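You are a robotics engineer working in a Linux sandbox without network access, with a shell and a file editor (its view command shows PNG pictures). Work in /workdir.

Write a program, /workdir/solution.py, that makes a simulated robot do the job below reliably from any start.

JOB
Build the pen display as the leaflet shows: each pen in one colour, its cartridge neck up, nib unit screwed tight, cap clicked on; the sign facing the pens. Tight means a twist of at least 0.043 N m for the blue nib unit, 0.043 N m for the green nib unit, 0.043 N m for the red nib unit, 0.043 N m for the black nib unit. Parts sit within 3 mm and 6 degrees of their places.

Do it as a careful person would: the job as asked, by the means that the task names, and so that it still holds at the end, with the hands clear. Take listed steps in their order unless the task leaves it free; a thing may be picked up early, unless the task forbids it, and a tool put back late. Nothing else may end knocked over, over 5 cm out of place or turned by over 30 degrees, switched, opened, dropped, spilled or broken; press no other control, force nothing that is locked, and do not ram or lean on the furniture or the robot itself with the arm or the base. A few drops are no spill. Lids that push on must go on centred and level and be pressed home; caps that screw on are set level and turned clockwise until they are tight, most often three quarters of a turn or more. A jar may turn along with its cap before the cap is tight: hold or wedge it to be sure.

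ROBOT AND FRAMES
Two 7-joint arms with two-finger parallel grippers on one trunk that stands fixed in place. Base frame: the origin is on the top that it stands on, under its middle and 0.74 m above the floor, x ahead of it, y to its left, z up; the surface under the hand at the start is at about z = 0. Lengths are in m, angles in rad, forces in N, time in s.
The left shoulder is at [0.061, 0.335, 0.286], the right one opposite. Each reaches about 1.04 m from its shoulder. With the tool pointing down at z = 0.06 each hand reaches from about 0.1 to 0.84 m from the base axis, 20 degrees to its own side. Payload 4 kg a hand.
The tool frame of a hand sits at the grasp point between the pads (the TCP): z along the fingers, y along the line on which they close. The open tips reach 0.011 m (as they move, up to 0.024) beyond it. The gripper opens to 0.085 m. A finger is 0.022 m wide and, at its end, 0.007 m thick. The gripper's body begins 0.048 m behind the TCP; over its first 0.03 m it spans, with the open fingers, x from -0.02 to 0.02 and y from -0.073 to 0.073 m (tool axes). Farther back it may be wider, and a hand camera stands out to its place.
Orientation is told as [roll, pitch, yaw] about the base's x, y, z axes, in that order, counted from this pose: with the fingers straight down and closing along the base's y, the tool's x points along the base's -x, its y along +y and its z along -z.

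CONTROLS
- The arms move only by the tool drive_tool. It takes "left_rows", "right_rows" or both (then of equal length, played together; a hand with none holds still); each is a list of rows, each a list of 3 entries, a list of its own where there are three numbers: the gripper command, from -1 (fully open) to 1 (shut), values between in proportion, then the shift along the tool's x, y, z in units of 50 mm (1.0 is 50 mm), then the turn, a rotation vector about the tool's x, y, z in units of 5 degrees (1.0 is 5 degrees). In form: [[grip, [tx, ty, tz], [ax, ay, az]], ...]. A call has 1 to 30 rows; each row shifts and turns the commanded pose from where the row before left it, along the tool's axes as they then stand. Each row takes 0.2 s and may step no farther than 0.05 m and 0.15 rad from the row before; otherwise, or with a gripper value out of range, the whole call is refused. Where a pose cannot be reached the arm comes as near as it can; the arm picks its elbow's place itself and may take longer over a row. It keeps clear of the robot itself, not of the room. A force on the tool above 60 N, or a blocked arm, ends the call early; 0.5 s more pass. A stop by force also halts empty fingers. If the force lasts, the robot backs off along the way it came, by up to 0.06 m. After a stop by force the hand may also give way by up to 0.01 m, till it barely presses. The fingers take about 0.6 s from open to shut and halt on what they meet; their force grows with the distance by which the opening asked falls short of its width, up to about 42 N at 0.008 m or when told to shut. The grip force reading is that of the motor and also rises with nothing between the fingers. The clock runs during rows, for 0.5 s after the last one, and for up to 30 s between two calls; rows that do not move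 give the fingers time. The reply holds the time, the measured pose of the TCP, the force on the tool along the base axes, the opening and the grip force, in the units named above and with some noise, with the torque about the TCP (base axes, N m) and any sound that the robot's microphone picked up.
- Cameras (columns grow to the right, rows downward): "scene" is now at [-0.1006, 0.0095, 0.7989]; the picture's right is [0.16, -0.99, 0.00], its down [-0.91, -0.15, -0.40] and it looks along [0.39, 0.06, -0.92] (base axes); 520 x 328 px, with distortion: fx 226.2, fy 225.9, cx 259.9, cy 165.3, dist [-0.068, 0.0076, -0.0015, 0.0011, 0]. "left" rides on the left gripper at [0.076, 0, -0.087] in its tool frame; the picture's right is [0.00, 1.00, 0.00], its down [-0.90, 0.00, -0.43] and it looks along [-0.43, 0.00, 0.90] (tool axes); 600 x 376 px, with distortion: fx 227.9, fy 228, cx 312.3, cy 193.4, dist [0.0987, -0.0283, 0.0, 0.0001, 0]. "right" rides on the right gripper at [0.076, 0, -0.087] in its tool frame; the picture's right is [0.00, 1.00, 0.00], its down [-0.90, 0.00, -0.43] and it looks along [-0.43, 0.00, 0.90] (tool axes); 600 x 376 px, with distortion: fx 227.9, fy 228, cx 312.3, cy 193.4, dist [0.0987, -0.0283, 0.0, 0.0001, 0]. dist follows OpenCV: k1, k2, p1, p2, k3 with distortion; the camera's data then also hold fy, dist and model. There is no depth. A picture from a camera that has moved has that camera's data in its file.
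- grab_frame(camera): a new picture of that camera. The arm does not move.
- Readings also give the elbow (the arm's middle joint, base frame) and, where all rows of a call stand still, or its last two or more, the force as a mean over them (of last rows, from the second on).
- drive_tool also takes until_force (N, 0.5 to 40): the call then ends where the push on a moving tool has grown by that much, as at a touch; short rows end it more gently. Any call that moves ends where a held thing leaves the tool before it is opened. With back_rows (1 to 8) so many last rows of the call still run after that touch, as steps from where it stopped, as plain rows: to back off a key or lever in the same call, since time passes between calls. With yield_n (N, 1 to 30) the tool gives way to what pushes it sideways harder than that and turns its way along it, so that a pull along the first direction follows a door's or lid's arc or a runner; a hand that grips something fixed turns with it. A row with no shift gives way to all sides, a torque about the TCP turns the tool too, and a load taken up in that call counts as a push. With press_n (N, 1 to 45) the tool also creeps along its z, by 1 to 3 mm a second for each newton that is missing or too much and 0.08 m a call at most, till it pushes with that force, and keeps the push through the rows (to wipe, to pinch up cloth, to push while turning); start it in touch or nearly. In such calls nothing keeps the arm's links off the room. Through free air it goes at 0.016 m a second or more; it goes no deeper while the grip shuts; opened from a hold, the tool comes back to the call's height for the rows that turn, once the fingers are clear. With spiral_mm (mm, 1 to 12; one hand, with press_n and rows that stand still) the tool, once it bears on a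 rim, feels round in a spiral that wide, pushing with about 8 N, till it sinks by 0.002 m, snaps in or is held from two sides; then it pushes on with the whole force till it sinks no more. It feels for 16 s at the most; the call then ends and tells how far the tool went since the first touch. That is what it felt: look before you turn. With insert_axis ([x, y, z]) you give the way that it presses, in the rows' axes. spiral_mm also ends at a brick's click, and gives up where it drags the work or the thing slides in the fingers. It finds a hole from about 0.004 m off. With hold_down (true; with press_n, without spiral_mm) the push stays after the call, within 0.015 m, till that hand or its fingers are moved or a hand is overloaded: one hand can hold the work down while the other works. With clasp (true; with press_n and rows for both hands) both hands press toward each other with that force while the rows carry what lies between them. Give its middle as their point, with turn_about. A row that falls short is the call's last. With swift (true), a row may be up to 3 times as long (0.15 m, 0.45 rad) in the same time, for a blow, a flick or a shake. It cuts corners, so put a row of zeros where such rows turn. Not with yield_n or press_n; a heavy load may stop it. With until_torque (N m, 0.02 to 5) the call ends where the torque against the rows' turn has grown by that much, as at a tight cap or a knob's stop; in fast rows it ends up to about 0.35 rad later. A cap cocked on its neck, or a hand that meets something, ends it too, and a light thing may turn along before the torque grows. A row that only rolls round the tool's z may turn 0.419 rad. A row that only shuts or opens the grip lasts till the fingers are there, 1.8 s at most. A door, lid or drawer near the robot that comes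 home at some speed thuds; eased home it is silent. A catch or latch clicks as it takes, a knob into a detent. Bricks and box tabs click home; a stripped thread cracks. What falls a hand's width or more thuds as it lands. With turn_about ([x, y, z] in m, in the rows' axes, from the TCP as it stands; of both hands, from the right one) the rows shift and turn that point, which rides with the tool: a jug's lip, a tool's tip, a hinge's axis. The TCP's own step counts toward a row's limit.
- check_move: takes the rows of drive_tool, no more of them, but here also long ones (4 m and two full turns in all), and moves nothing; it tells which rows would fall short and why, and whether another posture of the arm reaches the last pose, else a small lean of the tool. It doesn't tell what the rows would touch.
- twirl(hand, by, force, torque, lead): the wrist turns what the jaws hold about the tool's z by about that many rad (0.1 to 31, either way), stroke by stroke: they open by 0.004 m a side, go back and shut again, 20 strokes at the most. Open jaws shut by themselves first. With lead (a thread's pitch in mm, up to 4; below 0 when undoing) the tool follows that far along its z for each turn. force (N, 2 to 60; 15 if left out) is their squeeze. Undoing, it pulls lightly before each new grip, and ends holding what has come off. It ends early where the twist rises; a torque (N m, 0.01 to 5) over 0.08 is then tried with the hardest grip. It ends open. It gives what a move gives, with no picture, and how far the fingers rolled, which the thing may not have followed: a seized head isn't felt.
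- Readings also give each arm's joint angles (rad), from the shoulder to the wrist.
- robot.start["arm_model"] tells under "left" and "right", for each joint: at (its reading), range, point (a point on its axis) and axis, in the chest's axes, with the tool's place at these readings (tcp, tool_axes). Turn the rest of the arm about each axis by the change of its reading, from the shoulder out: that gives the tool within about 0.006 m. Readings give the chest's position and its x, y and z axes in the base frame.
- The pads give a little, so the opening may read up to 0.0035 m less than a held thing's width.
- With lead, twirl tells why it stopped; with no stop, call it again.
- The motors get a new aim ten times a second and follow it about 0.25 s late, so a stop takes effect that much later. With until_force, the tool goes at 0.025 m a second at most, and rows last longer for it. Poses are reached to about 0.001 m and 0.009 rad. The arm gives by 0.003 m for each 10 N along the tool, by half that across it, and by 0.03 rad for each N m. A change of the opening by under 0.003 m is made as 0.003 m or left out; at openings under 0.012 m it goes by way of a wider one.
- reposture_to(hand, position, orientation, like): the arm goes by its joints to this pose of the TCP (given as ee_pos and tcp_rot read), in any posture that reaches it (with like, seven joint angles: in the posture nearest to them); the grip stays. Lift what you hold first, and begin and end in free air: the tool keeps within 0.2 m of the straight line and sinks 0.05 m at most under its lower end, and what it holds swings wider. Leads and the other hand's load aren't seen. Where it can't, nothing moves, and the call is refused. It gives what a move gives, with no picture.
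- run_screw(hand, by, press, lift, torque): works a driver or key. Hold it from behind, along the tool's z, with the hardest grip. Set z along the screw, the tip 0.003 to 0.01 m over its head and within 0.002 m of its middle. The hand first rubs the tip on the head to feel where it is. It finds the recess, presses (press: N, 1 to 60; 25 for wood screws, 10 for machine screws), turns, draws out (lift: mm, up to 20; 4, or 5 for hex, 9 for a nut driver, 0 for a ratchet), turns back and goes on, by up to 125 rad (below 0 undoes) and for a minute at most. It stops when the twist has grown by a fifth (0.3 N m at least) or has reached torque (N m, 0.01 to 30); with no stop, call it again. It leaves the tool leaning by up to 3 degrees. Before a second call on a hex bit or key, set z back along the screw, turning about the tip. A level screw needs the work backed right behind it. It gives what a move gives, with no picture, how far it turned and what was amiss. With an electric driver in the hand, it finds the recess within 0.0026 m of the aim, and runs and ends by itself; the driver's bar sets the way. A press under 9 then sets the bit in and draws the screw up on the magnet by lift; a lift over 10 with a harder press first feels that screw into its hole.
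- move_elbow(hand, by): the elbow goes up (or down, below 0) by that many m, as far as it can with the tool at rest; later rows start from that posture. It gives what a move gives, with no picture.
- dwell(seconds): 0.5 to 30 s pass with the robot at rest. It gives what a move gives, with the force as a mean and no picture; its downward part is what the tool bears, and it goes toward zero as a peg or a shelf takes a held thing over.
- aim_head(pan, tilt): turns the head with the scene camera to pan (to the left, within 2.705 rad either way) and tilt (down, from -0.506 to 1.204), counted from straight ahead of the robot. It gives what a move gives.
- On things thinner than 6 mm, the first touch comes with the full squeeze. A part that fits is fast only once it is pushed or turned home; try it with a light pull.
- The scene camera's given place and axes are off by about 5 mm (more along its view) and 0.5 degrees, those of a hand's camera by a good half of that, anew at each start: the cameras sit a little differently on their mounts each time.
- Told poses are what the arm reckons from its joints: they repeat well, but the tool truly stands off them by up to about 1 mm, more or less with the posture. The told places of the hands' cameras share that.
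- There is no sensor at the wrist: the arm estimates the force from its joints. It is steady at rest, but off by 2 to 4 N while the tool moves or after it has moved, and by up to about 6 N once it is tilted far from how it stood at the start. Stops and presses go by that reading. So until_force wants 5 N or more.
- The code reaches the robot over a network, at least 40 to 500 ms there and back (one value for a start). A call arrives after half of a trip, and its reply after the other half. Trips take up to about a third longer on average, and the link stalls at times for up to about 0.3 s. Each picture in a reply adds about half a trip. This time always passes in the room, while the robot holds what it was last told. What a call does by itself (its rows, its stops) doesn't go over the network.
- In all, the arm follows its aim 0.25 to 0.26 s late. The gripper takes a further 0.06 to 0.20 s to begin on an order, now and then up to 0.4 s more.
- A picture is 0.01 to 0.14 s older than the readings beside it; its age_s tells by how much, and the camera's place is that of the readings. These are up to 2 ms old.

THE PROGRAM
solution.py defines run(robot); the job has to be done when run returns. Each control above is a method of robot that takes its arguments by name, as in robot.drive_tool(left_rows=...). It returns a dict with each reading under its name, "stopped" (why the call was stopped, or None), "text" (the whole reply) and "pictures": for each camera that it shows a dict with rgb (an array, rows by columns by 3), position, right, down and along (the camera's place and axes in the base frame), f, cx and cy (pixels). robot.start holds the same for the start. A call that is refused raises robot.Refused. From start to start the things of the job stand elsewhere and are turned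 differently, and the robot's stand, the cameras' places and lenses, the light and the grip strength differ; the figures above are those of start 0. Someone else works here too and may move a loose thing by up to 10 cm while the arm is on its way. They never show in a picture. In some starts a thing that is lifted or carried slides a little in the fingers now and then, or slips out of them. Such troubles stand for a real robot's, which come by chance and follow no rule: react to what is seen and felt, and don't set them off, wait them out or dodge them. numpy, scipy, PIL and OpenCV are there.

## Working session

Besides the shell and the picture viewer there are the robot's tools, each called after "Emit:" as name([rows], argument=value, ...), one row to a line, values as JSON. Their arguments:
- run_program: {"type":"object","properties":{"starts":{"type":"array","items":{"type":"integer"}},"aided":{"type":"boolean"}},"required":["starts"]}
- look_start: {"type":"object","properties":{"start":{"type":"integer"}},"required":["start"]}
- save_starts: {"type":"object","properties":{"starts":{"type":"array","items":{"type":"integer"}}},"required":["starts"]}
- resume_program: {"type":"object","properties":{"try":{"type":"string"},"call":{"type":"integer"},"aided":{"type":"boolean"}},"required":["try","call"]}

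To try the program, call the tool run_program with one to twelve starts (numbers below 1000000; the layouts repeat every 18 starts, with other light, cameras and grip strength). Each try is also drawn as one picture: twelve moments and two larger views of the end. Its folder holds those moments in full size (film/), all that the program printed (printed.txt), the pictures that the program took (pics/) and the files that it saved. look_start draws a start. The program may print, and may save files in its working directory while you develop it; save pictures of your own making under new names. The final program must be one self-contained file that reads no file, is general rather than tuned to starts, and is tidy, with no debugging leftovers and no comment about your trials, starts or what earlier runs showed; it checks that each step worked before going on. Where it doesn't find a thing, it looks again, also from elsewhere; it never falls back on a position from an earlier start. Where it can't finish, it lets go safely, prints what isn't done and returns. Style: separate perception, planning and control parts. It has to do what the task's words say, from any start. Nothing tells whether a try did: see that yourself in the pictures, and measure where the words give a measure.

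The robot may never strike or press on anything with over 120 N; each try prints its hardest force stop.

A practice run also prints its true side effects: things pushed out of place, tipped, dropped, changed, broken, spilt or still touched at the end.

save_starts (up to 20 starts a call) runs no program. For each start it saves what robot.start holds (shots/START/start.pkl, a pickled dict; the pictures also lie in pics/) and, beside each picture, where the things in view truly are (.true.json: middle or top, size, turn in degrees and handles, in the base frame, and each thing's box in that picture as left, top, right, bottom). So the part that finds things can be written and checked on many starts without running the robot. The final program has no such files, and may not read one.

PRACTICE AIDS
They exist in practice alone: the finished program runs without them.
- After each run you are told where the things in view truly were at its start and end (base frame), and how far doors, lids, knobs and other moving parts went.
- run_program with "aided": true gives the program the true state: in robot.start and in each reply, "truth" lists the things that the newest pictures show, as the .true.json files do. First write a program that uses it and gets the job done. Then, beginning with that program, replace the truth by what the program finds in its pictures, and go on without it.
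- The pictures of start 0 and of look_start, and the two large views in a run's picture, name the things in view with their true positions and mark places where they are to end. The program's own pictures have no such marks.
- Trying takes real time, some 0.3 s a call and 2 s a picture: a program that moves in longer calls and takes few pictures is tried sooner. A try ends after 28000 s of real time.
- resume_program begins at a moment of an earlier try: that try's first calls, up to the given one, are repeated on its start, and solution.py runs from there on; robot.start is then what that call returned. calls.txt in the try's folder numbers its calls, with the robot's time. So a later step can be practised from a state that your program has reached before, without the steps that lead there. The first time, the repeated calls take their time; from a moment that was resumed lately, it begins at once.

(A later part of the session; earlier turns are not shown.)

```bash
cd /workdir/dev; cat src/28_scene*
```

```text
FACING_ROBOT = np.arange(-130, -49, 2) * DEG
LEAST_MATCH = {STAND: 0.36, LEAFLET: 0.45, RACK: 0.45, BOARD: 0.4, TRAY: 0.12}
ANY_HEIGHT, IN_HOLE, LEANING_IN_SEAT = slack(8, 4, 0.3, 3), slack(0.6, 0.2, 0.4, 1), slack(2, 1, 3, 1)


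class Scene:
    """What is known of the things on the table. A part that the stand carries is in its place in the display."""

    def __init__(self):
        self.stand, self.leaflet, self.rack, self.board, self.tray = self.furniture = [
            Thing('stand', STAND), Thing('leaflet', LEAFLET), Thing('rack', RACK), Thing('peg board', BOARD),
            Thing('tray', TRAY)]
        self.parts = [Thing(f'{colour} {kind.name}', kind.shape(colour), kind=kind, colour=colour)
                      for kind in LEAFLET_STEPS for colour in kind.colours]
        self.things = self.furniture + self.parts + [Thing('mast', MAST, np.eye(4))]
        self.delivered = set()

    def known(self, *besides):
        return [thing for thing in self.things if thing.place is not None and thing not in besides]

    def loose(self):
        """The parts that are known to lie or stand about."""
        return [part for part in self.parts if part.place is not None and part.carrier is None]

    def part(self, kind, colour):
        return next(part for part in self.parts if part.kind is kind and part.colour == colour)

    def seat(self, part):
        """Where a part belongs. A pen is built up on its barrel, as that stands in its hole."""
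        if part.kind in (CARTRIDGE, NIB, CAP):
            return self.part(BARREL, part.colour).pose @ shift(Z * (part.kind.seat - STAND_FLOOR))
        if part.kind is SIGN:
            return self.stand.pose @ shift(SIGN_SLOT + STAND_FLOOR * Z) @ turn(-90 * DEG * Z)
        return self.stand.pose @ shift({**PEN_HOLES, **INK_WELLS}[part.colour] + STAND_FLOOR * Z)

    def find_furniture(self, things, views):
        """Looks for pieces of furniture anywhere in the views, or near where they were; True if all are found."""
        options, others = {}, [other for other in self.known(*things) if other in self.furniture]
        for thing in things:
            yaws = np.arange(0, 360, 3) * DEG if thing is self.stand else FACING_ROBOT
            options[thing] = [(pose, score - LEAST_MATCH[thing.shape], None)
                              for pose, score in match_marks(views, thing.shape, yaws, 12)
                              if (thing.place is None or distance(pose, thing.pose) < 0.16)
                              and not any(overlap(thing, pose, other, other.pose) for other in others)]
        found = share_out(options, 0)
        for thing, (pose, *_) in found.items():
            note('furniture', thing.name, _[0], origin(pose) / MM, yaw_of(pose) / DEG)  # DEV
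            thing.put(fit(views, thing.shape, pose, ON_TABLE, self.known(thing))[0])
        return len(found) == len(things)

    def follow(self, thing, views):
        """Corrects the pose of a piece of furniture by new views; False if they don't show it."""
        others, sigmas = self.known(thing), ANY_HEIGHT if thing is self.stand else ON_TABLE
        level = shift(origin(thing.pose) * [1, 1, 0]) @ turn(Z * yaw_of(thing.pose))
        pose, agreeing = fit(views, thing.shape, level, sigmas, others, (5, 3, 2, 1.5, 1.5))
        if agreeing < 0.5 and self.find_furniture([thing], views):
            pose, agreeing = fit(views, thing.shape, thing.pose, sigmas, others)
        note('follow', thing.name, agreeing, (origin(pose) - origin(level)) / MM)  # DEV
        if agreeing >= 0.5:
            thing.put(pose)
        return agreeing >= 0.5

    def follow_barrel(self, colour, view):
        """Corrects how a barrel stands in its hole."""
        barrel = self.part(BARREL, colour)
        pose, agreeing = fit([view], barrel.shape, self.seat(barrel), IN_HOLE, self.known(barrel), (2.5, 1.5, 1.5))
        note('barrel', agreeing, (transform(pose, 0.086 * Z) - transform(self.seat(barrel), 0.086 * Z)) / MM)  # DEV
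        barrel.put(pose if agreeing > 0.5 else self.seat(barrel), self.stand)

    def calibrate(self, mount, views):
        """Calibrates a camera on the stand; False, with nothing changed, unless the views then agree on its pose."""
        before, pose, others = mount.correction, self.stand.pose, self.known(self.stand)
        for reaches in ((10, 8, 6, 4, 2.5, 1.5, 1.5), (4, 2.5, 1.5, 1.5), (2, 1.5)):
            showing = [view for view in views if view.sees(transform(pose, STAND.edges[0])).mean() > 0.55]
            fits = {view: fit([view], STAND, pose, slack(8, 6, 0.4, 3), others, reaches) for view in showing}
            stands = {view: stand for view, (stand, agreeing) in fits.items() if agreeing > 0.55}
            if len(stands) < 3:
                break
            pose = calibrate(mount, list(stands), list(stands.values()))
        spread = max((distance(stand, pose) for stand in stands.values()), default=0)
        note('calibrate', len(stands), len(showing), spread / MM, origin(mount.correction) / MM)  # DEV
        if len(stands) < 3 or spread > 2 * MM:
            mount.correction = before
            return False
        mount.calibrated = True
        self.stand.put(pose)
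        return True

    def usual_places(self, part):
        """The poses in which such a part is kept, or was last put, each with what carries it there."""
        on_rack = {SIGN: [shift(RACK_SLOT + RACK_FLOOR * Z) @ turn(side * 90 * DEG * Z) for side in (-1, 1)],
                   BARREL: [shift(hole + RACK_FLOOR * Z) for hole in ROWS[0]],
                   CARTRIDGE: [shift(hole + RACK_FLOOR * Z) for hole in ROWS[1]]}
        places = [(self.rack.pose @ place, self.rack) for place in on_rack.get(part.kind, ())]
        if part.kind is CAP:
            places += [(self.board.pose @ shift(peg + BOARD_TOP * Z), None) for row in ROWS for peg in row]
        if part in self.delivered:
            places.append((self.seat(part), self.stand))
        return places

    def find(self, parts, views, anywhere=True):
        """Looks for parts where they are kept and, if asked, all over the table. Black comes last: shadows mimic it."""
        for part in parts:
            part.put(None)
        for colour in (*INKS, *SIGN.colours, *PENS):
            options, others = {part: [] for part in parts if part.colour == colour}, self.known()
            for part, matches in options.items():
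                for pose, carrier in self.usual_places(part):
                    near = views_of_spot(views, transform(pose, part.kind.length * Z), others)
                    if len(near) > 1 and not any(overlap(part, pose, other, other.pose) for other in others
                                                 if other.kind and other.carrier is not self.stand):
                        matches.append((*weighed(near, part, pose, STANDING, others, (3, 2, 1.5)), carrier))
            found = share_out(options, FAINT)
            for spot in self.spots(views, colour) if anywhere and options and SIGN.colours != (colour,) else ():
                if len(found) == len(options) and min(match[1] for match in found.values()) > CLEAR:
                    break
                near = views_of_spot(views, spot, others)
                for part, matches in options.items() if len(near) > 1 else ():
                    matches.append((*match_part(near, part, spot, others), None))
                found = share_out(options, FAINT)
            for part, (pose, score, carrier) in found.items():
                note('found', part.name, score, part_error(part, pose))  # DEV
                part.put(pose, carrier)

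    def spots(self, views, colour):
        if colour != 'black':
            return colour_spots(views, colour, self.known(), 8)
        black, gold = (colour_spots(views, name, self.known(), 16) for name in ('black', 'gold'))
        return np.vstack([black[:6], gold[:6], black[6:]])

    def confirm(self, part, views):
        """Corrects the pose of a part by near views; forgets it and gives False if the last one doesn't show it.

        A racked part counts as there while its rack is: seen from above, glints hide its colour.
        """
        others = self.known(part)
        if part.carrier:
            pose = fit(views, part.shape, part.pose, STANDING, others)[0]
            there = fit(views, RACK, self.rack.pose, ON_TABLE, self.known(self.rack), (1.5,))[1] > 0.7
            note('confirm', part.name, there, part_error(part, pose))  # DEV
        else:
            pose, score = match_part(views, part, part.centre, others)
            moved = np.linalg.norm(transform(pose, part.shape.centre) - part.centre) > 6 * MM
            there = score > (DISTINCT if moved else FAINT) and evidence(views[-1:], part.shape, pose, others, 0.3) > 0.15
            note('confirm', part.name, score, there, part_error(part, pose))  # DEV
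        part.put(pose if there else None, part.carrier if there else None)
        return there

    def review(self, centre, views, besides, radius=0.09):
        """Brings up to date what lies around a place that the views show."""
        for thing in (self.stand, self.rack, self.board):
            if thing.place is not None and thing.clearance(centre[None])[0] < radius / 2:
                self.follow(thing, views)
        moved = []
        for part in self.loose():
            others = self.known(part)
            if part is not besides and np.linalg.norm(part.centre - centre) < radius and all(
                    view.sees(part.centre[None], others)[0] for view in views):
                if weighed(views, part, part.pose, LYING, others)[1] < 0.2:
                    moved.append(part)
        self.find(moved, views)

    def shows_seated(self, part, views):
        """Whether the views show a part at its seat, where it may lean a little."""
        others = self.known(part)
        for lean in (0, 2.5, -2.5):
            start = self.seat(part) @ turn(Y * lean * DEG)
            pose = fit(views, part.shape, start, LEANING_IN_SEAT, others, (6, 4, 2.5, 1.5, 1.5))[0]
            note('seated', part.name, evidence(views, part.shape, pose, others, 0.25), origin(inverse(self.seat(part)) @ pose) / MM, angle_between(axis(pose), Z) / DEG)  # DEV
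            if evidence(views, part.shape, pose, others, 0.25) > FAINT:
                return True
        return False


IN_FINGERS = np.array([3 * MM, 0.5 * MM, 3 * MM, 0.4 * DEG, 8 * DEG, 0.5 * DEG])
ACROSS_FINGERS = np.array([0.5 * MM, 2 * MM, 1 * MM, 4 * DEG, 0.5 * DEG, 0.5 * DEG])
PADS = 15 * MM * Z
SLIPS = sorted(((abs(x) / 200 + abs(z) / 300 + abs(pitch) / 400, np.array([x * MM, 0, z * MM, 0, pitch * DEG, 0]))
                for x in (0, 5, -5) for z in (0, 5, -5, 10, -10) for pitch in (0, 6, -6, 12, -12, 20, -20, 30, -30)),
               key=lambda slip: slip[0])


def centred(place, kind):
    """A place in the fingers as their grip makes it: midway between the pads and, unless clearly askew, along them."""
    along = axis(place) if abs(axis(place)[1]) > 2.5 * DEG and not kind.flats else axis(place) * [1, 0, 1]
    length = (PADS - origin(place)) @ axis(place)
    pads = (origin(place) + length * axis(place)) * [1, 0, 1]
    return pose_along(pads - length * unit(along), along, place[:3, 0])


def fit_held(view, tool, part, sigmas, slips=SLIPS):
    """A part's place in the fingers and its score, from a view and the tool's pose. Slips are tried at their cost."""
    best = (part.place, -1.0)
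    for cost, slip in slips:
        if best[1] > 0.65 - cost:
            break
        start = nudged(part.place, PADS, slip)
        place, agreeing = fit([view], part.shape, start, sigmas, (), (6, 4, 2.5, 1.5, 1.5), [tool])
        score = agreeing ** 2 if part.kind is SIGN else evidence([view], part.shape, tool @ place, least_seen=0.15)
        best = max(best, (place, score - cost), key=lambda match: match[1])
    return best


def confirm_held(part, view):
    """Corrects a part's sideways place in the fingers by the hand's own camera; False if it seems to have slid."""
    tool = part.carrier.pose
    place = fit([view], part.shape, part.place, IN_FINGERS * [1, 2, 0.2, 3, 1, 1], (), (5, 3, 2, 1.5), [tool])[0]
    seen, expected = (view.project(transform(pose, part.shape.pieces[0].bottom)) for pose in (tool @ place, part.pose))
    across_end = seen[seen[:, 1].argmin()] + [[0, 1.5], [0, -1.5]]
    end = max(-np.diff(sample(view.likeness(material), across_end))[0] for material in part.shape.materials[:2])
    note('own view', softened(end), (seen - expected).mean(0), place_change(part.place, place))  # DEV
    if np.abs((seen - expected).mean(0)).max() > 3 or part.colour in PENS and softened(end) < 0.2:
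        return False
    part.place = shift((origin(place) - origin(part.place)) * Y) @ part.place
    return True
```

```bash
cd /workdir/dev; cat src/40_kinematics* src/42_routes*
```

```text
# ======================================================================================================
# Planning
# ======================================================================================================

class Arm:
    """The kinematics of one arm."""

    def __init__(self, model, chest):
        self.rest = np.array(model['at'])
        self.low, self.high = np.array(model['range']).T
        self.points = np.array(model['point']) + chest
        self.axes = unit(model['axis'])
        self.skews = np.array([skew(direction) for direction in self.axes])
        tool_x, _, tool_z = model['tool_axes']
        self.tool = pose_along(np.array(model['tcp']) + chest, tool_z, tool_x)
        self.shoulder = self.points[1]
        self.upper, self.fore = np.linalg.norm(self.points[[3, 5]] - self.points[[1, 3]], axis=1)
        self.hand = np.linalg.norm(origin(self.tool) - self.points[5])
        self.nearest = np.sqrt(self.upper ** 2 + self.fore ** 2 + 2 * self.upper * self.fore * np.cos(self.high[3]))

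    def forward(self, joints):
        """The tool's pose, and a point and the direction of each joint's axis."""
        angles = (joints - self.rest)[:, None, None]
        turns = np.eye(3) + np.sin(angles) * self.skews + (1 - np.cos(angles)) * self.skews @ self.skews
        steps = np.tile(np.eye(4), (7, 1, 1))
        steps[:, :3, :3] = turns
        steps[:, :3, 3] = self.points - np.einsum('nij,nj->ni', turns, self.points)
        frames = np.array(list(itertools.accumulate(steps, np.matmul)))
        points = np.einsum('nij,nj->ni', frames[:, :3, :3], self.points) + frames[:, :3, 3]
        return frames[-1] @ self.tool, points, np.einsum('nij,nj->ni', frames[:, :3, :3], self.axes)

    def track(self, joints, goal):
        """The joints after a small move to the goal, made with the least joint motion; None if it falls short."""
        free = np.ones(7)
        for _ in range(8):
            tool, points, axes = self.forward(joints)
            error = np.r_[origin(goal) - origin(tool), np.cross(tool[:3, :3].T, goal[:3, :3].T).sum(0) / 2]
            if np.abs(error).max() < 0.5 * MM:
                return joints
            jacobian = np.vstack([np.cross(axes, origin(tool) - points).T, axes.T]) * free
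            wanted = joints + jacobian.T @ np.linalg.solve(jacobian @ jacobian.T + 1e-6 * np.eye(6), error)
            joints = np.clip(wanted, self.low + 0.02, self.high - 0.02)
            free = free * (joints == wanted)
        return None

    def follow(self, joints, poses):
        """The joints at each pose of a path; None if the arm can't follow it."""
        postures = []
        for pose in poses:
            ahead = self.track(joints, pose)
            if ahead is None or np.abs(ahead - joints).max() > 0.6:
                return None
            postures.append(joints := ahead)
        return postures

    def highest_elbow(self, wrist):
        reach = np.linalg.norm(wrist - self.shoulder)
        toward = (wrist - self.shoulder) / reach
        along = np.clip((self.upper ** 2 - self.fore ** 2 + reach ** 2) / (2 * reach), -self.upper, self.upper)
        return self.shoulder + along * toward + np.sqrt(self.upper ** 2 - along ** 2) * unit(Z - toward[2] * toward)

    def lean(self, joints):
        """The angle by which the elbow stands off its highest place."""
        _, points, _ = self.forward(joints)
        toward = points[5] - self.shoulder
        return angle_between(np.cross(toward, points[3] - self.shoulder), np.cross(toward, Z))

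    def camera_room(self, tool, elbow):
        """How far the hand's camera stays beyond a safe distance from the arm's own base and upper arm."""
        corners = transform(tool, CAMERA_CORNERS)
        return min(distance_from_segment(corners, self.shoulder, end) for end in (elbow, self.shoulder - Z)) - 0.08

    def ease(self, tool):
        """How far a pose lies within the arm's reach with its elbow up, in metres; negative outside."""
        wrist = origin(tool) - self.hand * axis(tool)
        reach, elbow = np.linalg.norm(wrist - self.shoulder), self.highest_elbow(wrist)
        over_base = min(np.hypot(*(wrist - self.shoulder * [1, side, 1])[:2]) for side in (1, -1))
        return min(reach - self.nearest - 0.015, self.upper + self.fore - 0.015 - reach, over_base - 0.14,
                   (self.high[5] - 0.12 - angle_between(wrist - elbow, axis(tool))) * 0.2, self.camera_room(tool, elbow))


def interpolate(start, goal, step=0.045, turn_step=0.14, winding=0):
    """Poses along a straight line; the tool's z swings the short way, and a winding adds a full roll about it."""
    tilt = swing(axis(start), axis(goal))
    roll = yaw_of(inverse(turn(tilt) @ start) @ goal) + 2 * np.pi * winding
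    count = int(max(1, np.ceil(distance(start, goal) / step), np.ceil(np.hypot(np.linalg.norm(tilt), roll) / turn_step)))
    poses = []
    for part in np.arange(1, count + 1) / count:
        pose = turn(tilt * part) @ start @ turn(Z * roll * part)
        pose[:3, 3] = origin(start) + part * (origin(goal) - origin(start))
        poses.append(pose)
    return poses


def looking(eye, target, top):
    """The tool's pose that aims its camera from the eye at the target, the picture's top toward a direction."""
    along = np.asarray(target, float) - eye
    return pose_along(eye, along, np.cross(along, top)) @ inverse(CAMERA_IN_TOOL)


MARGIN = 12 * MM
TRAVEL_FLOOR = 80 * MM


@functools.cache
def tool_points(gap_mm, fine):
    """Points all over the gripper and the wrist, in the tool's frame; if fine, they lie densely on the fingers."""
    fingers = gripper(gap_mm).hull(3 * MM) if fine else np.zeros((0, 3))
    return np.vstack([fingers[fingers[:, 2] > -10 * MM], gripper(gap_mm).hull(14 * MM), WRIST.hull(25 * MM)])


def swept(poses, points):
    return np.vstack([transform(pose, points) for pose in poses])


def clearances(points, things, reach):
    """The distance of each point from the nearest thing, but no more than the reach."""
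    low, high, room = points.min(0), points.max(0), np.full(len(points), reach)
    for thing in things:
        centre = thing.centre
        if np.linalg.norm(centre - np.clip(centre, low, high)) < thing.shape.radius + reach:
            local = transform(inverse(thing.pose), points)
            near = np.all((local > thing.shape.low - reach) & (local < thing.shape.high + reach), axis=1)
            room[near] = np.minimum(room[near], thing.shape.clearance(local[near]))
    return room


def clearance(points, things, reach):
    return clearances(points, things, reach).min()


def arm_things(hand):
    """A hand's gripper and arm as obstacles."""
    shoulder, elbow, wrist = hand.arm.forward(hand.joints)[1][[1, 3, 5]]
    return [Thing('gripper', gripper(round(hand.gap / MM)), hand.pose), Thing('wrist', WRIST, hand.pose),
            *(Thing('limb', LIMB, pose_along(a, b - a, X + Y))
              for a, b in ((shoulder, shoulder - Z), (shoulder, elbow), (elbow, wrist)))]


def ways(start, goal, home):
    """Paths between two poses, the shortest first: straight, over the top, or by the arm's home, each way round."""
    paths = []
    for winding in (0, 1, -1):
        paths.append(interpolate(start, goal, winding=winding))
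        for height in (0.15, 0.2, 0.26, 0.33):
            top, over = (shift(Z * max(0, height - origin(pose)[2])) @ pose for pose in (start, goal))
            if distance(start, top) + distance(goal, over) > 0.015:
                paths.append(joined(start, top) + interpolate(top, over, winding=winding) + joined(over, goal))
        for there in (0, 1, -1):
            paths.append(joined(start, top) + interpolate(top, home, winding=there)
                         + interpolate(home, over, winding=winding) + joined(over, goal))
    return sorted(paths, key=len)


def joined(start, goal):
    return interpolate(start, goal, 0.04) if distance(start, goal) > 1 * MM else []


def arm_is_clear(arm, postures, things):
    """Whether the forearm keeps off the things, and the camera off its own arm, in all these postures.

    The robot itself keeps its elbows off the mast.
    """
    reached = [arm.forward(joints)[:2] for joints in postures[::-2]]
    forearm = np.vstack([np.linspace(points[3], points[5], 6) for _, points in reached])
    return (clearance(forearm, [thing for thing in things if thing.shape is not MAST], 0.07) == 0.07
            and min(arm.camera_room(tool, points[3]) for tool, points in reached) > -10 * MM)


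def plan_route(hand, goal, then, things):
    """The poses of a free way to a goal from which the arm can go on through some more poses; None without one."""
    start, things = hand.pose, things + arm_things(hand.other)
    body = tool_points(round(hand.gap / MM), False)
    if hand.held:
        body = np.vstack([body, transform(hand.held.place, hand.held.shape.hull(14 * MM))])
    if clearance(transform(goal, body), things, MARGIN) < MARGIN:
        return None
    onward = [pose for a, b in zip([goal, *then], then) for pose in interpolate(a, b)]
    best, least = None, np.inf
    for path in ways(start, goal, hand.home):
        if len(path) > least:
            break
        dense = [pose for a, b in zip([start] + path, path) for pose in interpolate(a, b, 0.024, 0.1)]
        rising = [np.abs(pose - start)[:2].max() < 1e-6 and pose[2, 3] > start[2, 3] for pose in dense]
        dense = dense[rising.index(False) if False in rising else -1:]
        midway = [pose for pose in dense if min(np.hypot(*(pose - end)[:2, 3]) for end in (start, goal)) > 0.04]
        if midway and swept(midway, body)[:, 2].min() < TRAVEL_FLOOR:
            continue
        postures = hand.arm.follow(hand.joints, path + onward)
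        if postures is None or clearance(swept(dense, body), things, MARGIN) < MARGIN * 0.8:
            continue
        strain = np.abs(postures[len(path) - 1][[0, 2, 4]]).max()
        cost = len(path) + 20 * max(hand.arm.lean(postures[-1]) - 0.3, 0) + 25 * max(strain - 1.3, 0)
        if cost < least and arm_is_clear(hand.arm, postures, things) and hand.can_follow(path + onward):
            best, least = path, cost
    return best


def awkwardness(hand, tool):
    """A rough cost of going to a pose; infinite where the arm can't take it with its elbow up."""
    outward = origin(tool) - hand.arm.hand * axis(tool) - hand.arm.shoulder
    roll = angle_between(outward * [1, 1, 0], tool[:3, 0] * [1, 1, 0])
    if hand.arm.ease(tool) < 0 or roll > 165 * DEG:
        return np.inf
    return (0.4 * np.linalg.norm(rotation_of(inverse(hand.pose) @ tool)) + 1.5 * max(roll - 120 * DEG, 0)
            + 20 * max(0.04 - hand.arm.ease(tool), 0))


def outlooks(hand, target, things, height, seen_from=()):
    """Poses from which a hand's camera sees a place from above, from another side than before; the best first."""
    options = []
    for side, lean, more in itertools.product(np.arange(0, 360, 30) * DEG, (0.07, 0.02), (0, 0.05, 0.1)):
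        eye = target + lean * heading(side) + (height + more) * Z
        tool = looking(eye, target, heading(side))
        hidden = any(thing.hides(eye, target[None] + 0.01 * Z, 0)[0] for thing in things
                     if thing.clearance(target[None])[0] > 5 * MM)
        alike = max((0.1 - np.linalg.norm((eye - other)[:2]) for other in seen_from), default=0)
        options.append((awkwardness(hand, tool) + 20 * more + 10 * (0.07 - lean) + 3 * hidden + 50 * max(alike, 0), tool))
    return [tool for cost, tool in sorted(options, key=lambda option: option[0]) if cost < np.inf]
```

```bash
cd /workdir/dev; cat src/44_grasps*
```

```text
STAND_OFF = 75 * MM
STATION = np.array([0.33, 0, 0.26])
AMPLE = 4 * MM


@dataclass(frozen=True, eq=False)
class Grip:
    """A way to hold a part: the tool's pose in the part's frame, and a cost for how far it is from the best way."""
    cost: float
    tool: np.ndarray
    width: float
    opening: float

    def tips(self):
        """Points around the ends of the open fingers, in the part's frame."""
        return transform(self.tool, [(x, side * (self.opening / 2 + y), fingertip(self.opening))
                                     for x in np.linspace(-11, 11, 5) * MM for y in (0, 7.5 * MM) for side in (-1, 1)])


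@dataclass
class Approach:
    """A pose of a hand at a part, to which it comes along its fingers."""
    cost: float
    hand: object
    tool: np.ndarray

    @property
    def stand_off(self):
        return self.tool @ shift(-Z * STAND_OFF)


@dataclass
class Grasp(Approach):
    """A grip applied to a part where it is, with the room that the fingers have there."""
    grip: Grip
    room: float


@dataclass
class Drag(Approach):
    """A stroke of the shut fingertips that moves a lying part, by rolling or by pushing it."""
    stroke: np.ndarray
    move: np.ndarray
    rolling: bool


def top_grip(kind, extra=0.0, yaw=0.0, pitch=0.0):
    """The tool's pose over a part's upper end, the fingers closing along a direction, and the width that they meet."""
    height = kind.top_grip + extra
    width = kind.width(height, kind.length)
    return (pose_along(Z * height, -Z, heading(yaw + np.pi / 2)) @ turn(Y * pitch) @ shift(-Z * fingertip(width)), width)


def yaws_of(kind):
    return np.linspace(0, 2 * np.pi, kind.flats or 12, endpoint=False)


def upright_in_hand(place):
    return axis(place)[2] < -np.cos(42 * DEG) and abs(axis(place)[1]) < 0.25


def takeover(kind, place, gap):
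    """The other hand's pose, in the holding tool's frame, for taking a part by its upper end; None without room."""
    holder = [Thing('gripper', gripper(round(gap / MM)), np.eye(4)), Thing('wrist', WRIST, np.eye(4))]
    for extra in np.array([0, 2, 4, 6]) * MM:
        tool, width = top_grip(kind, extra, np.pi / 2)
        tool = pose_along(origin(place), axis(place), Y) @ tool
        poses = [tool @ shift(-Z * back) for back in (0, 0.02)]
        points = np.vstack([swept(poses, tool_points(round(width / MM) + more, True)) for more in (0, 14)])
        if clearance(points, holder, 2.5 * MM) > 2.4 * MM:
            return tool
    return None


@functools.cache
def top_grips(kind):
    """The ways to take a part by its upper end. Leaning ones serve where an upright hand can't reach."""
    return [Grip(extra / 4 + abs(pitch) / 12 + (spare < 12), *top_grip(kind, extra * MM, yaw, pitch * DEG),
                 kind.width(kind.top_grip, kind.length) + spare * MM)
            for extra, yaw, pitch, spare in itertools.product((0, 4), yaws_of(kind), range(-36, 37, 12), (14, 8))]


@functools.cache
def side_grips(kind):
    """The ways to pinch a part from the side, its frame's x pointing down. The best leave its upper end free."""
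    grips, best = [], min(kind.top_grip - 14 * MM, kind.length / 2)
    heights = best + np.array([0, -3, -6, -10, -16, 3, 8, 14, 20, 27]) * MM
    for height, pitch, depth, flip in itertools.product(heights, (0, 15, -15, 30, -30), (6, 3.5, 1.5), (1, -1)):
        width = kind.width(height - 11 * MM, height + 11 * MM)
        if not -3 * MM < height < kind.length - 3 * MM or (depth == 1.5) != (width < 8 * MM) or width < 6 * MM:
            continue
        tool = (pose_along(Z * height, X, flip * Z) @ turn(Y * pitch * DEG)
                @ shift(Z * (depth * MM - fingertip(width))))
        blocking = takeover(kind, inverse(shift(Z * 2 * MM) @ tool), width) is None
        cost = abs(height - best) / (10 * MM) + abs(pitch) / 20 + (depth == 3.5) + 6 * blocking
        for roll, spare, aside in itertools.product((0, 15, -15, 30, -30), (16, 11, 7), (0, 2.5, -2.5)):
            if spare > 7 or not aside:
                grips.append(Grip(cost + abs(roll) / 15 + (16 - spare) / 6 + abs(aside) / 3,
                                  turn(Z * roll * DEG) @ tool @ shift(Y * aside * MM), width, width + spare * MM))
    return grips


def crowding(room):
    """The cost of leaving the fingers little room."""
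    return 0.5 * ((AMPLE - room) / MM) ** 2


def rough_grasps(kind, pose, things, most=np.inf):
    """Grips on a part, judged by the room at the fingertips alone: least cost, own cost, grip and tool pose."""
    frames = [(pose, top_grips(kind))]
    if axis(pose)[2] < 0.8 and kind is not SIGN:
        frames.append((pose_along(origin(pose), axis(pose), -Z), side_grips(kind)))
    options = []
    for frame, grips in frames:
        grips = [grip for grip in grips if grip.cost < most]
        tools, tips = frame @ [grip.tool for grip in grips], transform(frame, [grip.tips for grip in grips])
        rooms = clearances(tips.reshape(-1, 3), things, AMPLE).reshape(len(grips), -1).min(1)
        rooms = np.minimum(rooms, tips[..., 2].min(1) + 1.5 * MM)
        tilts = np.arccos(np.clip(-tools[:, 2, 2], -1, 1)) / DEG
        costs = [grip.cost for grip in grips] + np.maximum(tilts - 15, 0) / 15
        options += [(costs[i] + crowding(rooms[i]), costs[i], grips[i], tools[i])
                    for i in np.flatnonzero((rooms > 0) & (tilts < 50))]
    return sorted(options, key=lambda option: option[0])


def room_for(tool, grip, things):
    """How far the fingers stay from other things as they come in and close."""
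    wide, shut = (tool_points(round(gap / MM), True) for gap in (grip.opening, grip.width))
    room = AMPLE
    for points, back in ((wide, 0), (shut, 0), (wide, 0.012), (wide, 0.03), (wide, 0.05)):
        points = transform(tool @ shift(-Z * back), points)
        room = clearance(points, things, min(room, points[:, 2].min() + 1.5 * MM))
        if room < 0:
            break
    return room


def effort(hand, tool):
    """The cost of working at a pose with a hand, which should keep to its own side."""
    return awkwardness(hand, tool) + 20 * max(-hand.side * origin(tool)[1], 0)


def repeats(tool, tried):
    return sum(np.abs(tool - other)[:3, :3].max() < 0.2 and distance(tool, other) < 8 * MM for other in tried)


def seat_yaws(kind):
    return [0.0] if kind is SIGN else yaws_of(kind)


def can_seat(hand, kind, seat, place):
    return any(awkwardness(hand, seat @ turn(Z * yaw) @ inverse(place)) < np.inf for yaw in seat_yaws(kind))


def plan_grasps(hands, part, seat, things, tried=()):
    """The best few ways to pick a part up on its way to a seat, the best first."""
    kind, found = part.kind, []
    near = [thing for thing in things if np.linalg.norm(thing.centre - part.centre) < thing.shape.radius + 0.3]
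    takers = [hand.other for hand in hands if can_seat(hand.other, kind, seat, inverse(top_grip(kind)[0]))]
    for least, cost, grip, tool in rough_grasps(kind, part.pose, near):
        if len(found) > 5 and least > found[5].cost:
            break
        able = [hand for hand in hands if least + effort(hand, tool) < (found[5].cost if len(found) > 5 else np.inf)
                and hand.arm.ease(tool @ shift(-Z * STAND_OFF)) > 0]
        if not able or (room := room_for(tool, grip, near)) < 0:
            continue
        for hand in able:
            place = inverse(grip.tool)
            direct = can_seat(hand, kind, seat, place) if upright_in_hand(place) else hand.other in takers
            total = cost + crowding(room) + effort(hand, tool) + 3 * repeats(tool, tried) + 8 * (not direct)
            found.append(Grasp(total, hand, tool, grip, room))
        found.sort(key=lambda grasp: grasp.cost)
    return found[:12]


def gripped(place, kind, gap, sense=1):
    """A part's place once the fingers have closed and turned its flats to them.

    A barrel that keeps the fingers wider than its flats do sits turned between them, in one sense or the other.
    """
    place = pose_along(origin(place) * [1, 0, 1], axis(place) * [1, 0, 1], Y if place[1, 0] > 0 else -Y)
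    twist = np.interp(gap / MM, [17.4, 18.2, 19, 19.3], [0, 9, 16, 30]) * DEG if kind is BARREL else 0
    return place @ turn(Z * sense * twist)


def drag_moves(part, things):
    """Level shifts along or across a lying part that lead, by one or two, to where it is easier to grasp."""
    def slides(start, line, lengths):
        for way in (line, -line):
            for length in range(4, lengths[-1] + 1, 4):
                if clearance(body + start + length * MM * way, things, AMPLE) < leeway:
                    break
                if length in lengths:
                    yield length * MM * way

    def cost_after(*moves):
        grasps = rough_grasps(part.kind, shift(sum(moves)) @ part.pose, things, 2.5)
        return (grasps[0][0] if grasps else np.inf) + sum(2 + np.linalg.norm(move) / (30 * MM) for move in moves)

    body = transform(part.pose, part.shape.hull(4 * MM))
    body = body[body[:, 2] > body[:, 2].min() + 5 * MM]
    leeway, options = min(clearance(body, things, AMPLE), 0) - 0.7 * MM, []
    yaw = np.arctan2(axis(part.pose)[1], axis(part.pose)[0])
    lengths = ((12, 20, 32, 48, 68, 96), (8, 12, 16, 24, 36, 52))
    for quarter, askew in ((0, 0), (0, 12), (0, -12), (1, 0), (1, 20), (1, -20)):
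        first, second = (heading(yaw + angle * DEG) for angle in (90 * quarter + askew, 90 - 90 * quarter))
        for move in slides(0, first, lengths[quarter]):
            cost = cost_after(move)
            further = [cost_after(move, more) for more in slides(move, second, lengths[1 - quarter])] if cost > 7 else []
            options.append((min([cost] + further) + abs(askew) / 12, move))
    return sorted((option for option in options if option[0] < np.inf), key=lambda option: option[0])


class Face:
    """The end of the shut fingers, turned for a stroke: its frame has x ahead and z down, and leans away."""

    def __init__(self, ahead, quarter, lean, sway):
        self.cost = lean / 20 + abs(sway) / 15
        self.frame = pose_along(np.zeros(3), -Z, ahead) @ turn(-Y * lean * DEG) @ turn(X * sway * DEG)
        self.tool = self.frame @ turn(Z * quarter * 90 * DEG) @ shift(-Z * fingertip(0))
        self.half_length, half_width = np.roll([11 * MM, 7.5 * MM], quarter)
        self.lowest = -np.sign(self.frame[2, 1].round(3)) * half_width


def rolls(part, move, face):
    """Ways to roll a part sideways under the fingertips, as far as their end is long: cost, tool, stroke and move."""
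    low, high, radius, *_ = max(part.kind.profile, key=lambda section: section[2] + (section[1] - section[0]) / 20)
    ahead, (forward, sideways, _) = unit(move), face.frame[:3, :3].T
    contact = transform(part.pose, Z * (low + high) / 2 * MM) + radius * MM * unit(np.cross(forward, np.cross(Z, ahead)))
    for length, aside in itertools.product(np.array([19, 13, 9, 5]) * MM, np.array([0, 5, -5]) * MM):
        if length < 2 * face.half_length and abs(ahead @ axis(part.pose)) < 0.1:
            rolled = min(length - 1 * MM, np.linalg.norm(move))
            place = contact + (face.half_length - length) * forward + (aside - face.lowest) * sideways
            yield (abs(aside) / (8 * MM) + 3 * (np.linalg.norm(move) / rolled - 1), shift(place) @ face.tool,
                   rolled * (ahead + forward), rolled * ahead)


def lead(points, ahead, part):
    """How far some points can go in a direction before the first of them meets a part."""
    local = inverse(part.pose)
    return 100 * (part.shape.cast(transform(local, part.centre - 100 * ahead), transform(local, points))[1].min() - 1)


def pushes(part, move, face):
    """Ways to push a part from behind with the fingertips: cost, tool, stroke and move.

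    A push is the better, the less the place of the contact depends on the fingers' exact height.
    """
    ahead, fingers = unit(move), tool_points(0, True)
    fingers = transform(face.tool, fingers[fingers[:, 2] > 0])
    top = transform(part.pose, part.shape.hull(2 * MM))[:, 2].max()
    for depth, aside in itertools.product((14, 11, 8, 6), (0, 3, -3, 6, -6)):
        place = part.centre - 0.08 * ahead + aside * MM * np.cross(Z, ahead)
        place[2] = max(top - depth * MM, 3 * MM) - fingers[:, 2].min()
        soonest, latest = (lead(fingers + place + rise * MM * Z, ahead, part) for rise in (-1, 3))
        if latest < min(soonest + 12 * MM, 0.1):
            yield (abs(aside) / 4 + (14 - depth) / 4 + (latest - soonest) / (4 * MM),
                   shift(place + (soonest - 2.5 * MM) * ahead) @ face.tool, move + (latest - soonest + 3.5 * MM) * ahead, move)


def room_along(tool, stroke, sinking, things):
    """How far the shut fingers stay from other things as they come in, make a stroke and leave."""
    room, points = AMPLE, tool_points(0, True)
    for depths, group in (((sinking,), points[points[:, 2] > -25 * MM][::3]), ((sinking, -0.02, -0.05), points)):
        poses = [shift(share * stroke) @ tool @ shift(Z * depth) for depth in depths for share in np.linspace(0, 1, 5)]
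        if room > 0:
            room = clearance(swept(poses, group), things, room)
    return room


def plan_drags(hands, part, things, tried):
    """The best few ways to bring a hemmed-in part into the open, the best first."""
    near = [thing for thing in things if np.linalg.norm(thing.centre - part.centre) < thing.shape.radius + 0.35]
    options, found = [], []
    for later, wanted in drag_moves(part, near)[:12]:
        for turns in itertools.product(range(4), (0, 20, 35), (0, 12, -12, 25, -25)):
            face = Face(unit(wanted), *turns)
            options += [(later + face.cost + effort(hand, shift(part.centre) @ face.tool), hand, wanted, face)
                        for hand in hands]
    for least, hand, wanted, face in sorted(options, key=lambda option: option[0]):
        if least >= (found[5].cost if len(found) > 5 else np.inf):
            break
        ways = [(*way, method is rolls) for method in (pushes, rolls) for way in method(part, wanted, face)]
        for cost, tool, stroke, move, rolling in ways:
            cost += 3 * repeats(tool, tried)
            if least + cost < (found[5].cost if len(found) > 5 else np.inf):
                room = room_along(tool, stroke, 2 * MM * rolling, near)
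                ends = [end @ shift(-Z * back) for end in (tool, shift(stroke) @ tool) for back in (0, STAND_OFF)]
                if room > 0.5 * MM and all(hand.arm.ease(end) > 0 for end in ends):
                    found.append(Drag(least + cost + crowding(room) / 2, hand, tool, stroke, move, rolling))
                    found.sort(key=lambda drag: drag.cost)
    return found[:8]


def showing(hand):
    """The pose in which a hand holds its part out at the station for the other hand's camera."""
    return pose_along(STATION, [0, -hand.side, -1], X) @ shift(-origin(hand.held.place))


def offering(hand):
    """The pose in which a hand that holds a part from the side points it at the other hand."""
    place = hand.held.place
    lean = np.arccos(-axis(place)[2]) / 2
    inward = np.array([0, -hand.side * np.sin(lean), -np.cos(lean)])
    return pose_along(STATION, inward, np.sign(axis(place)[0]) * Z) @ shift(-origin(place))


def corner_first(seat, side, tilt, across, along, height):
    """A pose of the sign that is tilted about a lower corner and shifted from its seat; in degrees and millimetres."""
    corner = side * Y * SIGN.shape(*SIGN.colours).high[1]
    return (seat @ shift(corner + np.array([across, side * along, height]) * MM) @ turn(-side * X * tilt * DEG)
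            @ shift(-corner))


def seatings(hands, kind, seat, place, opening, things):
    """The hands, and the turns about its axis, with which a part at a place in the fingers can be brought to a seat."""
    options = []
    for hand, yaw in itertools.product(hands, seat_yaws(kind)):
        tool = seat @ turn(Z * yaw) @ inverse(place)
        room = clearance(transform(tool, tool_points(round(opening / MM), True)), things, 20 * MM)
        cost = max(awkwardness(hand, shift(Z * rise) @ tool) for rise in (0, 0.08)) + (20 - room / MM) / 8
        if room > 2 * MM and cost < np.inf:
            options.append((cost + 5 * distance(hand.pose, tool), hand, yaw))
    return [option[1:] for option in sorted(options, key=lambda option: option[0])]


def free_places(hand, things):
    """Poses of the tool that bring its part to rest on a clear bit of the table, the nearest first."""
    part = hand.held
    along = Z if upright_in_hand(part.place) else X
    level = pose_along(np.zeros(3), along, Y) @ inverse(pose_along(origin(part.place), axis(part.place), Y))
    level = level if level[2, 2] < 0 else turn(X * np.pi) @ level
    hull = transform(level @ part.place, part.shape.hull(4 * MM))
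    level = shift(-np.r_[hull.mean(0)[:2], hull[:, 2].min()]) @ level
    spots = np.mgrid[0.16:0.45:0.02, -0.5:0.51:0.02, :1].reshape(3, -1).T
    room = clearances(spots + 5 * MM * Z, things, 0.075)
    ease = np.array([hand.arm.ease(pose_along(spot, -Z, X)) for spot in spots])
    costs = np.linalg.norm(spots - origin(hand.pose), axis=1) + 20 * (0.075 - room) + 10 * np.maximum(0.04 - ease, 0)
    tools = [shift(spot) @ turn(Z * yaw) @ level for spot in spots[np.argsort(costs)[:24:3]] for yaw in yaws_of(BARREL)]
    body = np.vstack([tool_points(round(hand.gap / MM) + 12, False), transform(part.place, part.shape.hull(4 * MM))])
    return [tool for tool in tools if awkwardness(hand, tool) < 2 and clearance(transform(tool, body), things, 0.01) > 0.005]
```

```bash
cd /workdir/dev; cat src/50_control* src/52_eyes*
```

```text
# ======================================================================================================
# Control
# ======================================================================================================

TOOL_DOWN = np.diag([-1.0, 1, -1])
EMPTY_GAP = 1.2 * MM
ELBOW_UP = [0, 0.3, 0, 1.7, 0, 1.1, 0]


class Setback(Exception):
    """A step didn't work out. What is known is up to date, and the work can be taken up again from there."""


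class Hand:
    """One arm with its gripper and camera: its readings and its elementary moves."""

    def __init__(self, robot, readings, name):
        self.robot, self.readings, self.name = robot, readings, name
        self.side = 1 if name == 'left' else -1
        self.arm = Arm(readings['arm_model'][name], np.array(readings['chest position']))
        self.home = pose_along([0.33, self.side * 0.3, 0.36], -Z, X)
        self.parking = pose_along([0.27, self.side * 0.56, 0.36], -Z, heading(self.side * 30 * DEG))
        self.mount, self.command, self.held, self.other, self.heard = Mount(), -1.0, None, None, ''

    @property
    def pose(self):
        pose = shift(self.readings[self.name + '_ee_pos'])
        pose[:3, :3] = Rotation.from_euler('xyz', self.readings[self.name + '_tcp_rot']).as_matrix() @ TOOL_DOWN
        return pose

    @property
    def joints(self):
        return np.array(self.readings[self.name + '_joint angles'])

    @property
    def gap(self):
        return float(np.clip(self.readings[self.name + '_finger_gap'], 0, OPEN_GAP))

    def call(self, control, **arguments):
        """Calls the robot, and notices if a part has left either hand meanwhile."""
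        reply = getattr(self.robot, control)(**arguments)
        self.readings.update(reply)
        self.heard += str(reply.get('heard', ''))
        note_reply(self, control, reply)  # DEV
        for hand in (self, self.other):
            if hand.held and hand.gap < EMPTY_GAP:
                part, hand.held = hand.held, None
                part.put(None)
                raise Setback(f'the {part.name} slipped out of the fingers')
        return reply

    def drive(self, rows, **options):
        return self.call('drive_tool', **{self.name + '_rows': rows}, **options)

    def rows(self, poses):
        steps = [inverse(a) @ b for a, b in zip(poses, poses[1:])]
        return [[self.command, (origin(step) / 0.05).tolist(), (rotation_of(step) / (5 * DEG)).tolist()] for step in steps]

    def can_follow(self, poses):
        """Asks the robot whether the arm would reach all of these poses in turn."""
        poses = [self.pose] + poses[::-int(np.ceil(len(poses) / 30))][::-1]
        try:
            text = self.robot.check_move(**{self.name + '_rows': self.rows(poses)})['text']
        except self.robot.Refused:
            return False
        if 'fall short' in text: note('  ! check', text[:170])  # DEV
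        return 'fall short' not in text

    def move(self, poses, **options):
        """Drives through the poses; gives the reason if the move was stopped on the way."""
        rows = self.rows([self.pose] + poses)
        for first in range(0, len(rows), 30):
            if stopped := self.drive(rows[first:first + 30], **options)['stopped']:
                return stopped
        return None

    def line(self, goal, step=0.03, **options):
        return self.move(interpolate(self.pose, goal, step), **options)

    def off(self, goal):
        """How far the tool stands off a pose, a degree counting as a millimetre."""
        return max(distance(self.pose, goal), np.linalg.norm(rotation_of(inverse(goal) @ self.pose)) / DEG * MM)

    def above(self, pose):
        return origin(self.pose)[2] - origin(pose)[2]

    def settle(self, goal, way=-Z):
        """Comes up to a pose nearby in ever shorter moves the same way, which keeps the joints' friction the same."""
        start = self.pose
        for back, within in ((22 * MM, 6 * MM), (11 * MM, 6 * MM), (4 * MM, 6 * MM), (0, 3 * MM)):
            stop = shift(-way * back) @ goal
            if self.line(stop, 0.02, **({'until_force': 15} if back < 10 * MM else {})):
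                self.line(shift(-way * 40 * MM) @ self.pose)
                raise Setback(f'the {self.name} hand met something')
            note('   settle', (origin(self.pose) - origin(goal) + way * back) / MM, rotation_of(self.pose @ inverse(goal)) / DEG)  # DEV
            if self.off(stop) > within:
                self.move(interpolate(self.pose, shift(-way * (22 * MM - back)) @ self.pose))
                self.line(start)
                raise Setback(f'the {self.name} hand fell short')

    def feel(self, goal, force=6):
        """Goes slowly toward a pose; True if it touched something on the way."""
        return bool(self.line(goal, 2.5 * MM, until_force=force))

    def rise(self, height):
        self.line(shift(Z * height) @ self.pose, 0.02)

    def withdraw(self, length=STAND_OFF):
        self.line(self.pose @ shift(-Z * length), 0.02)

    def wait(self, rows, **options):
        return self.drive([[self.command, [0, 0, 0], [0, 0, 0]]] * rows, **options)

    def open(self, gap):
        """Lets go of whatever the hand holds and sets its opening; at zero it grips."""
        self.held, command = None, float(np.clip(1 - 2 * gap / OPEN_GAP, -1, 1))
        if command != self.command:
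            self.command = command
            self.wait(1)

    def view(self):
        self.call('dwell', seconds=0.5)
        picture = self.robot.grab_frame(camera=self.name)['pictures'][self.name]
        return View(picture, self.mount, [(hand.pose, hand.gap) for hand in (self, self.other)])

    def travel(self, goal, things, then=()):
        """Goes to a pose on a way that is free of the things; False if there is none."""
        route = plan_route(self, goal, list(then), things)
        if route is None:
            return False
        if self.move(route) or self.off(goal) > 10 * MM:
            self.go_home()
            raise Setback(f'the {self.name} arm did not get where it was sent')
        if self.arm.lean(self.joints) > 0.5:
            self.call('move_elbow', hand=self.name, by=0.3)
        return True

    def reposture(self, pose):
        """Brings the arm by its joints to a pose in free air, in its usual posture; False if that is refused."""
        orientation = Rotation.from_matrix(pose[:3, :3] @ TOOL_DOWN).as_euler('xyz')
        try:
            self.call('reposture_to', hand=self.name, position=origin(pose).tolist(),
                      orientation=orientation.tolist(), like=ELBOW_UP)
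        except self.robot.Refused:
            return False
        return True

    def go_home(self):
        """Brings the arm back to its usual place and posture, high over the table."""
        self.rise(max(0.3 - origin(self.pose)[2], 0.02))
        if not self.reposture(self.home):
            self.line(pose_along(origin(self.home), -Z, self.pose[:3, 0] + 0.1 * X))


UNSEEN = Thing('whatever stands on the table', Shape([box((0, 800), (-800, 800), (0, 115), 'grey')]), np.eye(4))
OVERVIEW = {'left': ((0.34, 0.4), (0.34, 0.2), (0.34, 0.2), (0.3, 0), (0.3, 0)),
            'right': ((0.3, -0.45), (0.3, -0.25), (0.46, -0.45), (0.34, -0.25), (0.3, -0.05), (0.3, -0.05))}
AHEAD = {'left': (0.25, 0.05), 'right': (-0.15, -0.45)}
SWEEP = ((0.3, -0.2), (0.3, -0.45), (0.3, 0.05), (0.3, 0.3), (0.45, -0.1), (0.15, -0.1), (0.35, 0.5))


class Lookout:
    """Moves the hands about the table and looks through their cameras, to keep the scene up to date."""

    def __init__(self, robot):
        readings = dict(robot.start)
        self.hands = self.left, self.right = [Hand(robot, readings, name) for name in ('left', 'right')]
        self.left.other, self.right.other = self.right, self.left
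        self.scene = Scene()

    def reach(self, hand, goal, then=()):
        unseen = [UNSEEN] if self.scene.part(SIGN, 'teal').last_seen is None else []
        return hand.travel(goal, self.scene.known(hand.held) + unseen, then)

    def park(self, hand):
        """Takes a hand out of the other's way."""
        if distance(hand.pose, hand.parking) > 0.03 and not self.reach(hand, hand.parking):
            hand.withdraw(0.05)
            if not self.reach(hand, hand.parking):
                hand.go_home()
                self.reach(hand, hand.parking)
        if not hand.held:
            hand.open(OPEN_GAP)

    def regroup(self):
        """Parks both hands and takes the strain out of the arms' postures."""
        for hand in sorted(self.hands, key=lambda hand: bool(hand.held)):
            self.park(hand)
            if distance(hand.pose, hand.parking) < 0.03:
                hand.reposture(hand.parking)

    def look(self, hand, targets, height, seen_from=()):
        """Views of places from a height above them, each from another side; those out of reach are left out."""
        self.park(hand.other)
        views, sides = [], list(seen_from)
        for target in targets:
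            target = np.r_[target, 0][:3]
            options = outlooks(hand, target, self.scene.known(hand.held), height, [target + side for side in sides[-3:]])
            if any(self.reach(hand, tool) for tool in options[:16]):
                views.append(hand.view())
                sides.append(views[-1].eye - target)
        return views

    def nearest_hand(self, place):
        """The empty hand that can best look at a place."""
        return min(self.hands, key=lambda hand: bool(hand.held) - hand.side * place[1] + 0.2 * distance(hand.pose, shift(
            np.r_[place[:2], 0.2])))

    def survey(self):
        """Finds the furniture, calibrates both cameras on the stand and finds the parts."""
        scene, views = self.scene, []
        for hand in self.hands:
            hand.line(shift([0.38, origin(hand.pose)[1], 0.36]) @ shift(-origin(hand.pose)) @ hand.pose, 0.045)
        for hand in self.hands:
            views += self.look(hand, OVERVIEW[hand.name], 0.34)
            views += [hand.view() for y in AHEAD[hand.name] if self.reach(hand, looking([0.4, y, 0.42], [0.48, y, 0], X))]
        if not scene.find_furniture([scene.stand, scene.leaflet], views):
            raise Setback('the stand and the leaflet were not both seen')
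        for hand in (self.right, self.left):
            for _ in range(3):
                close = self.look(hand, [scene.stand.centre] * 4, 0.23)
                scene.find_furniture([scene.stand], close[-2:])
                if scene.calibrate(hand.mount, close):
                    break
            views += close
        if not scene.find_furniture([scene.rack, scene.board], views):
            raise Setback('the rack and the peg board were not both seen')
        scene.find_furniture([scene.leaflet, scene.tray], views)
        views += self.look(self.left, [scene.rack.centre] * 3, 0.23)
        scene.follow(scene.rack, views[-3:])
        scene.find([part for part in scene.parts if part.kind in (BARREL, CARTRIDGE, SIGN)], views, anywhere=False)
        around = [(0.11, 0.07), (0.11, -0.07), (0, -0.09), (-0.11, -0.07), (-0.11, 0.07), (0, 0.09)]
        close = self.look(self.right, transform(scene.board.pose, np.c_[around, np.zeros(6)]), 0.21)
        for thing in (scene.stand, scene.board, scene.tray):
            if thing.place is not None:
                scene.follow(thing, close)
        scene.find([part for part in scene.parts if part.place is None], views + close)

    def recover_stand(self):
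        """Looks for the stand after it wasn't seen where it had been."""
        stand = self.scene.stand
        self.scene.follow(stand, self.look(self.nearest_hand(stand.centre), [stand.centre] * 2, 0.3))

    def look_around(self, place):
        """Looks at a bit of the table from several sides, for the parts that are missing or have moved."""
        hand = self.nearest_hand(place)
        if not hand.held:
            hand.open(OPEN_GAP)
        views = self.look(hand, np.add(place[:2], [(0, 0), (0, 0.04), (0, -0.04), (0, 0)]), 0.23)
        self.scene.review(np.r_[place[:2], 0], views, None, 0.15)
        self.scene.find([part for part in self.scene.parts if part.place is None], views)

    def search(self, part):
        """Looks for a part where it was last seen, then all over the table; False if it isn't found."""
        places = [] if part.last_seen is None else [part.last_seen[:2]]
        for place in places + sorted(SWEEP, key=lambda place: np.linalg.norm(place - places[0]) if places else 0):
            if part.place is None:
                self.look_around(place)
        return part.place is not None

    def look_across(self, hand):
        """Measures with the other camera, looking across the fingers, how a part sits in a hand; gives the view."""
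        part, viewer = hand.held, hand.other
        self.park(viewer)
        if not self.reach(hand, showing(hand)):
            raise Setback(f'the {part.name} could not be held out')
        target = transform(part.pose, Z * min(part.kind.top_grip, part.kind.length * 0.8) / 2)
        eyes = [target + unit([0, -hand.side, 1]) * (part.shape.high[1] + away) for away in (0.16, 0.18, 0.21)]
        if not any(self.reach(viewer, looking(eye, target, top)) for eye in eyes for top in (X, X + Z)):
            raise Setback(f'the {part.name} could not be looked at')
        view = viewer.view()
        place, score = fit_held(view, hand.pose, part, IN_FINGERS)
        note('inspect', part.name, score, place_change(part.place, place), part_error(part, hand.pose @ place))  # DEV
        if score > FAINT:
            part.place = centred(place, part.kind)
        elif part.kind is not SIGN:
            raise Setback(f'the {part.name} was not made out in the fingers')
        return view

    def inspect(self, hand):
        """Measures how a part sits upright in a hand, looking across the fingers and then along them.

        In the second view the fingers centre the part, so it shows by how much the two arms disagree.
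        """
        part, first, tool = hand.held, self.look_across(hand), hand.pose
        if part.kind is SIGN or not self.reach(hand, tool @ turn(-Z * np.sign(tool[2, 1]) * 90 * DEG)):
            return
        seen, score = fit_held(hand.other.view(), hand.pose, part, ACROSS_FINGERS, SLIPS[:1])
        place = centred(seen, part.kind)
        note('inspect2', score, place_change(place, seen), place_change(part.place, place))  # DEV
        if score > FAINT and distance(seen, place) < 3 * MM:
            part.place, disagreement = place, shift(origin(hand.pose @ seen) - origin(hand.pose @ place))
            part.place = centred(fit_held(first, disagreement @ tool, part, IN_FINGERS, SLIPS[:1])[0], part.kind)
```

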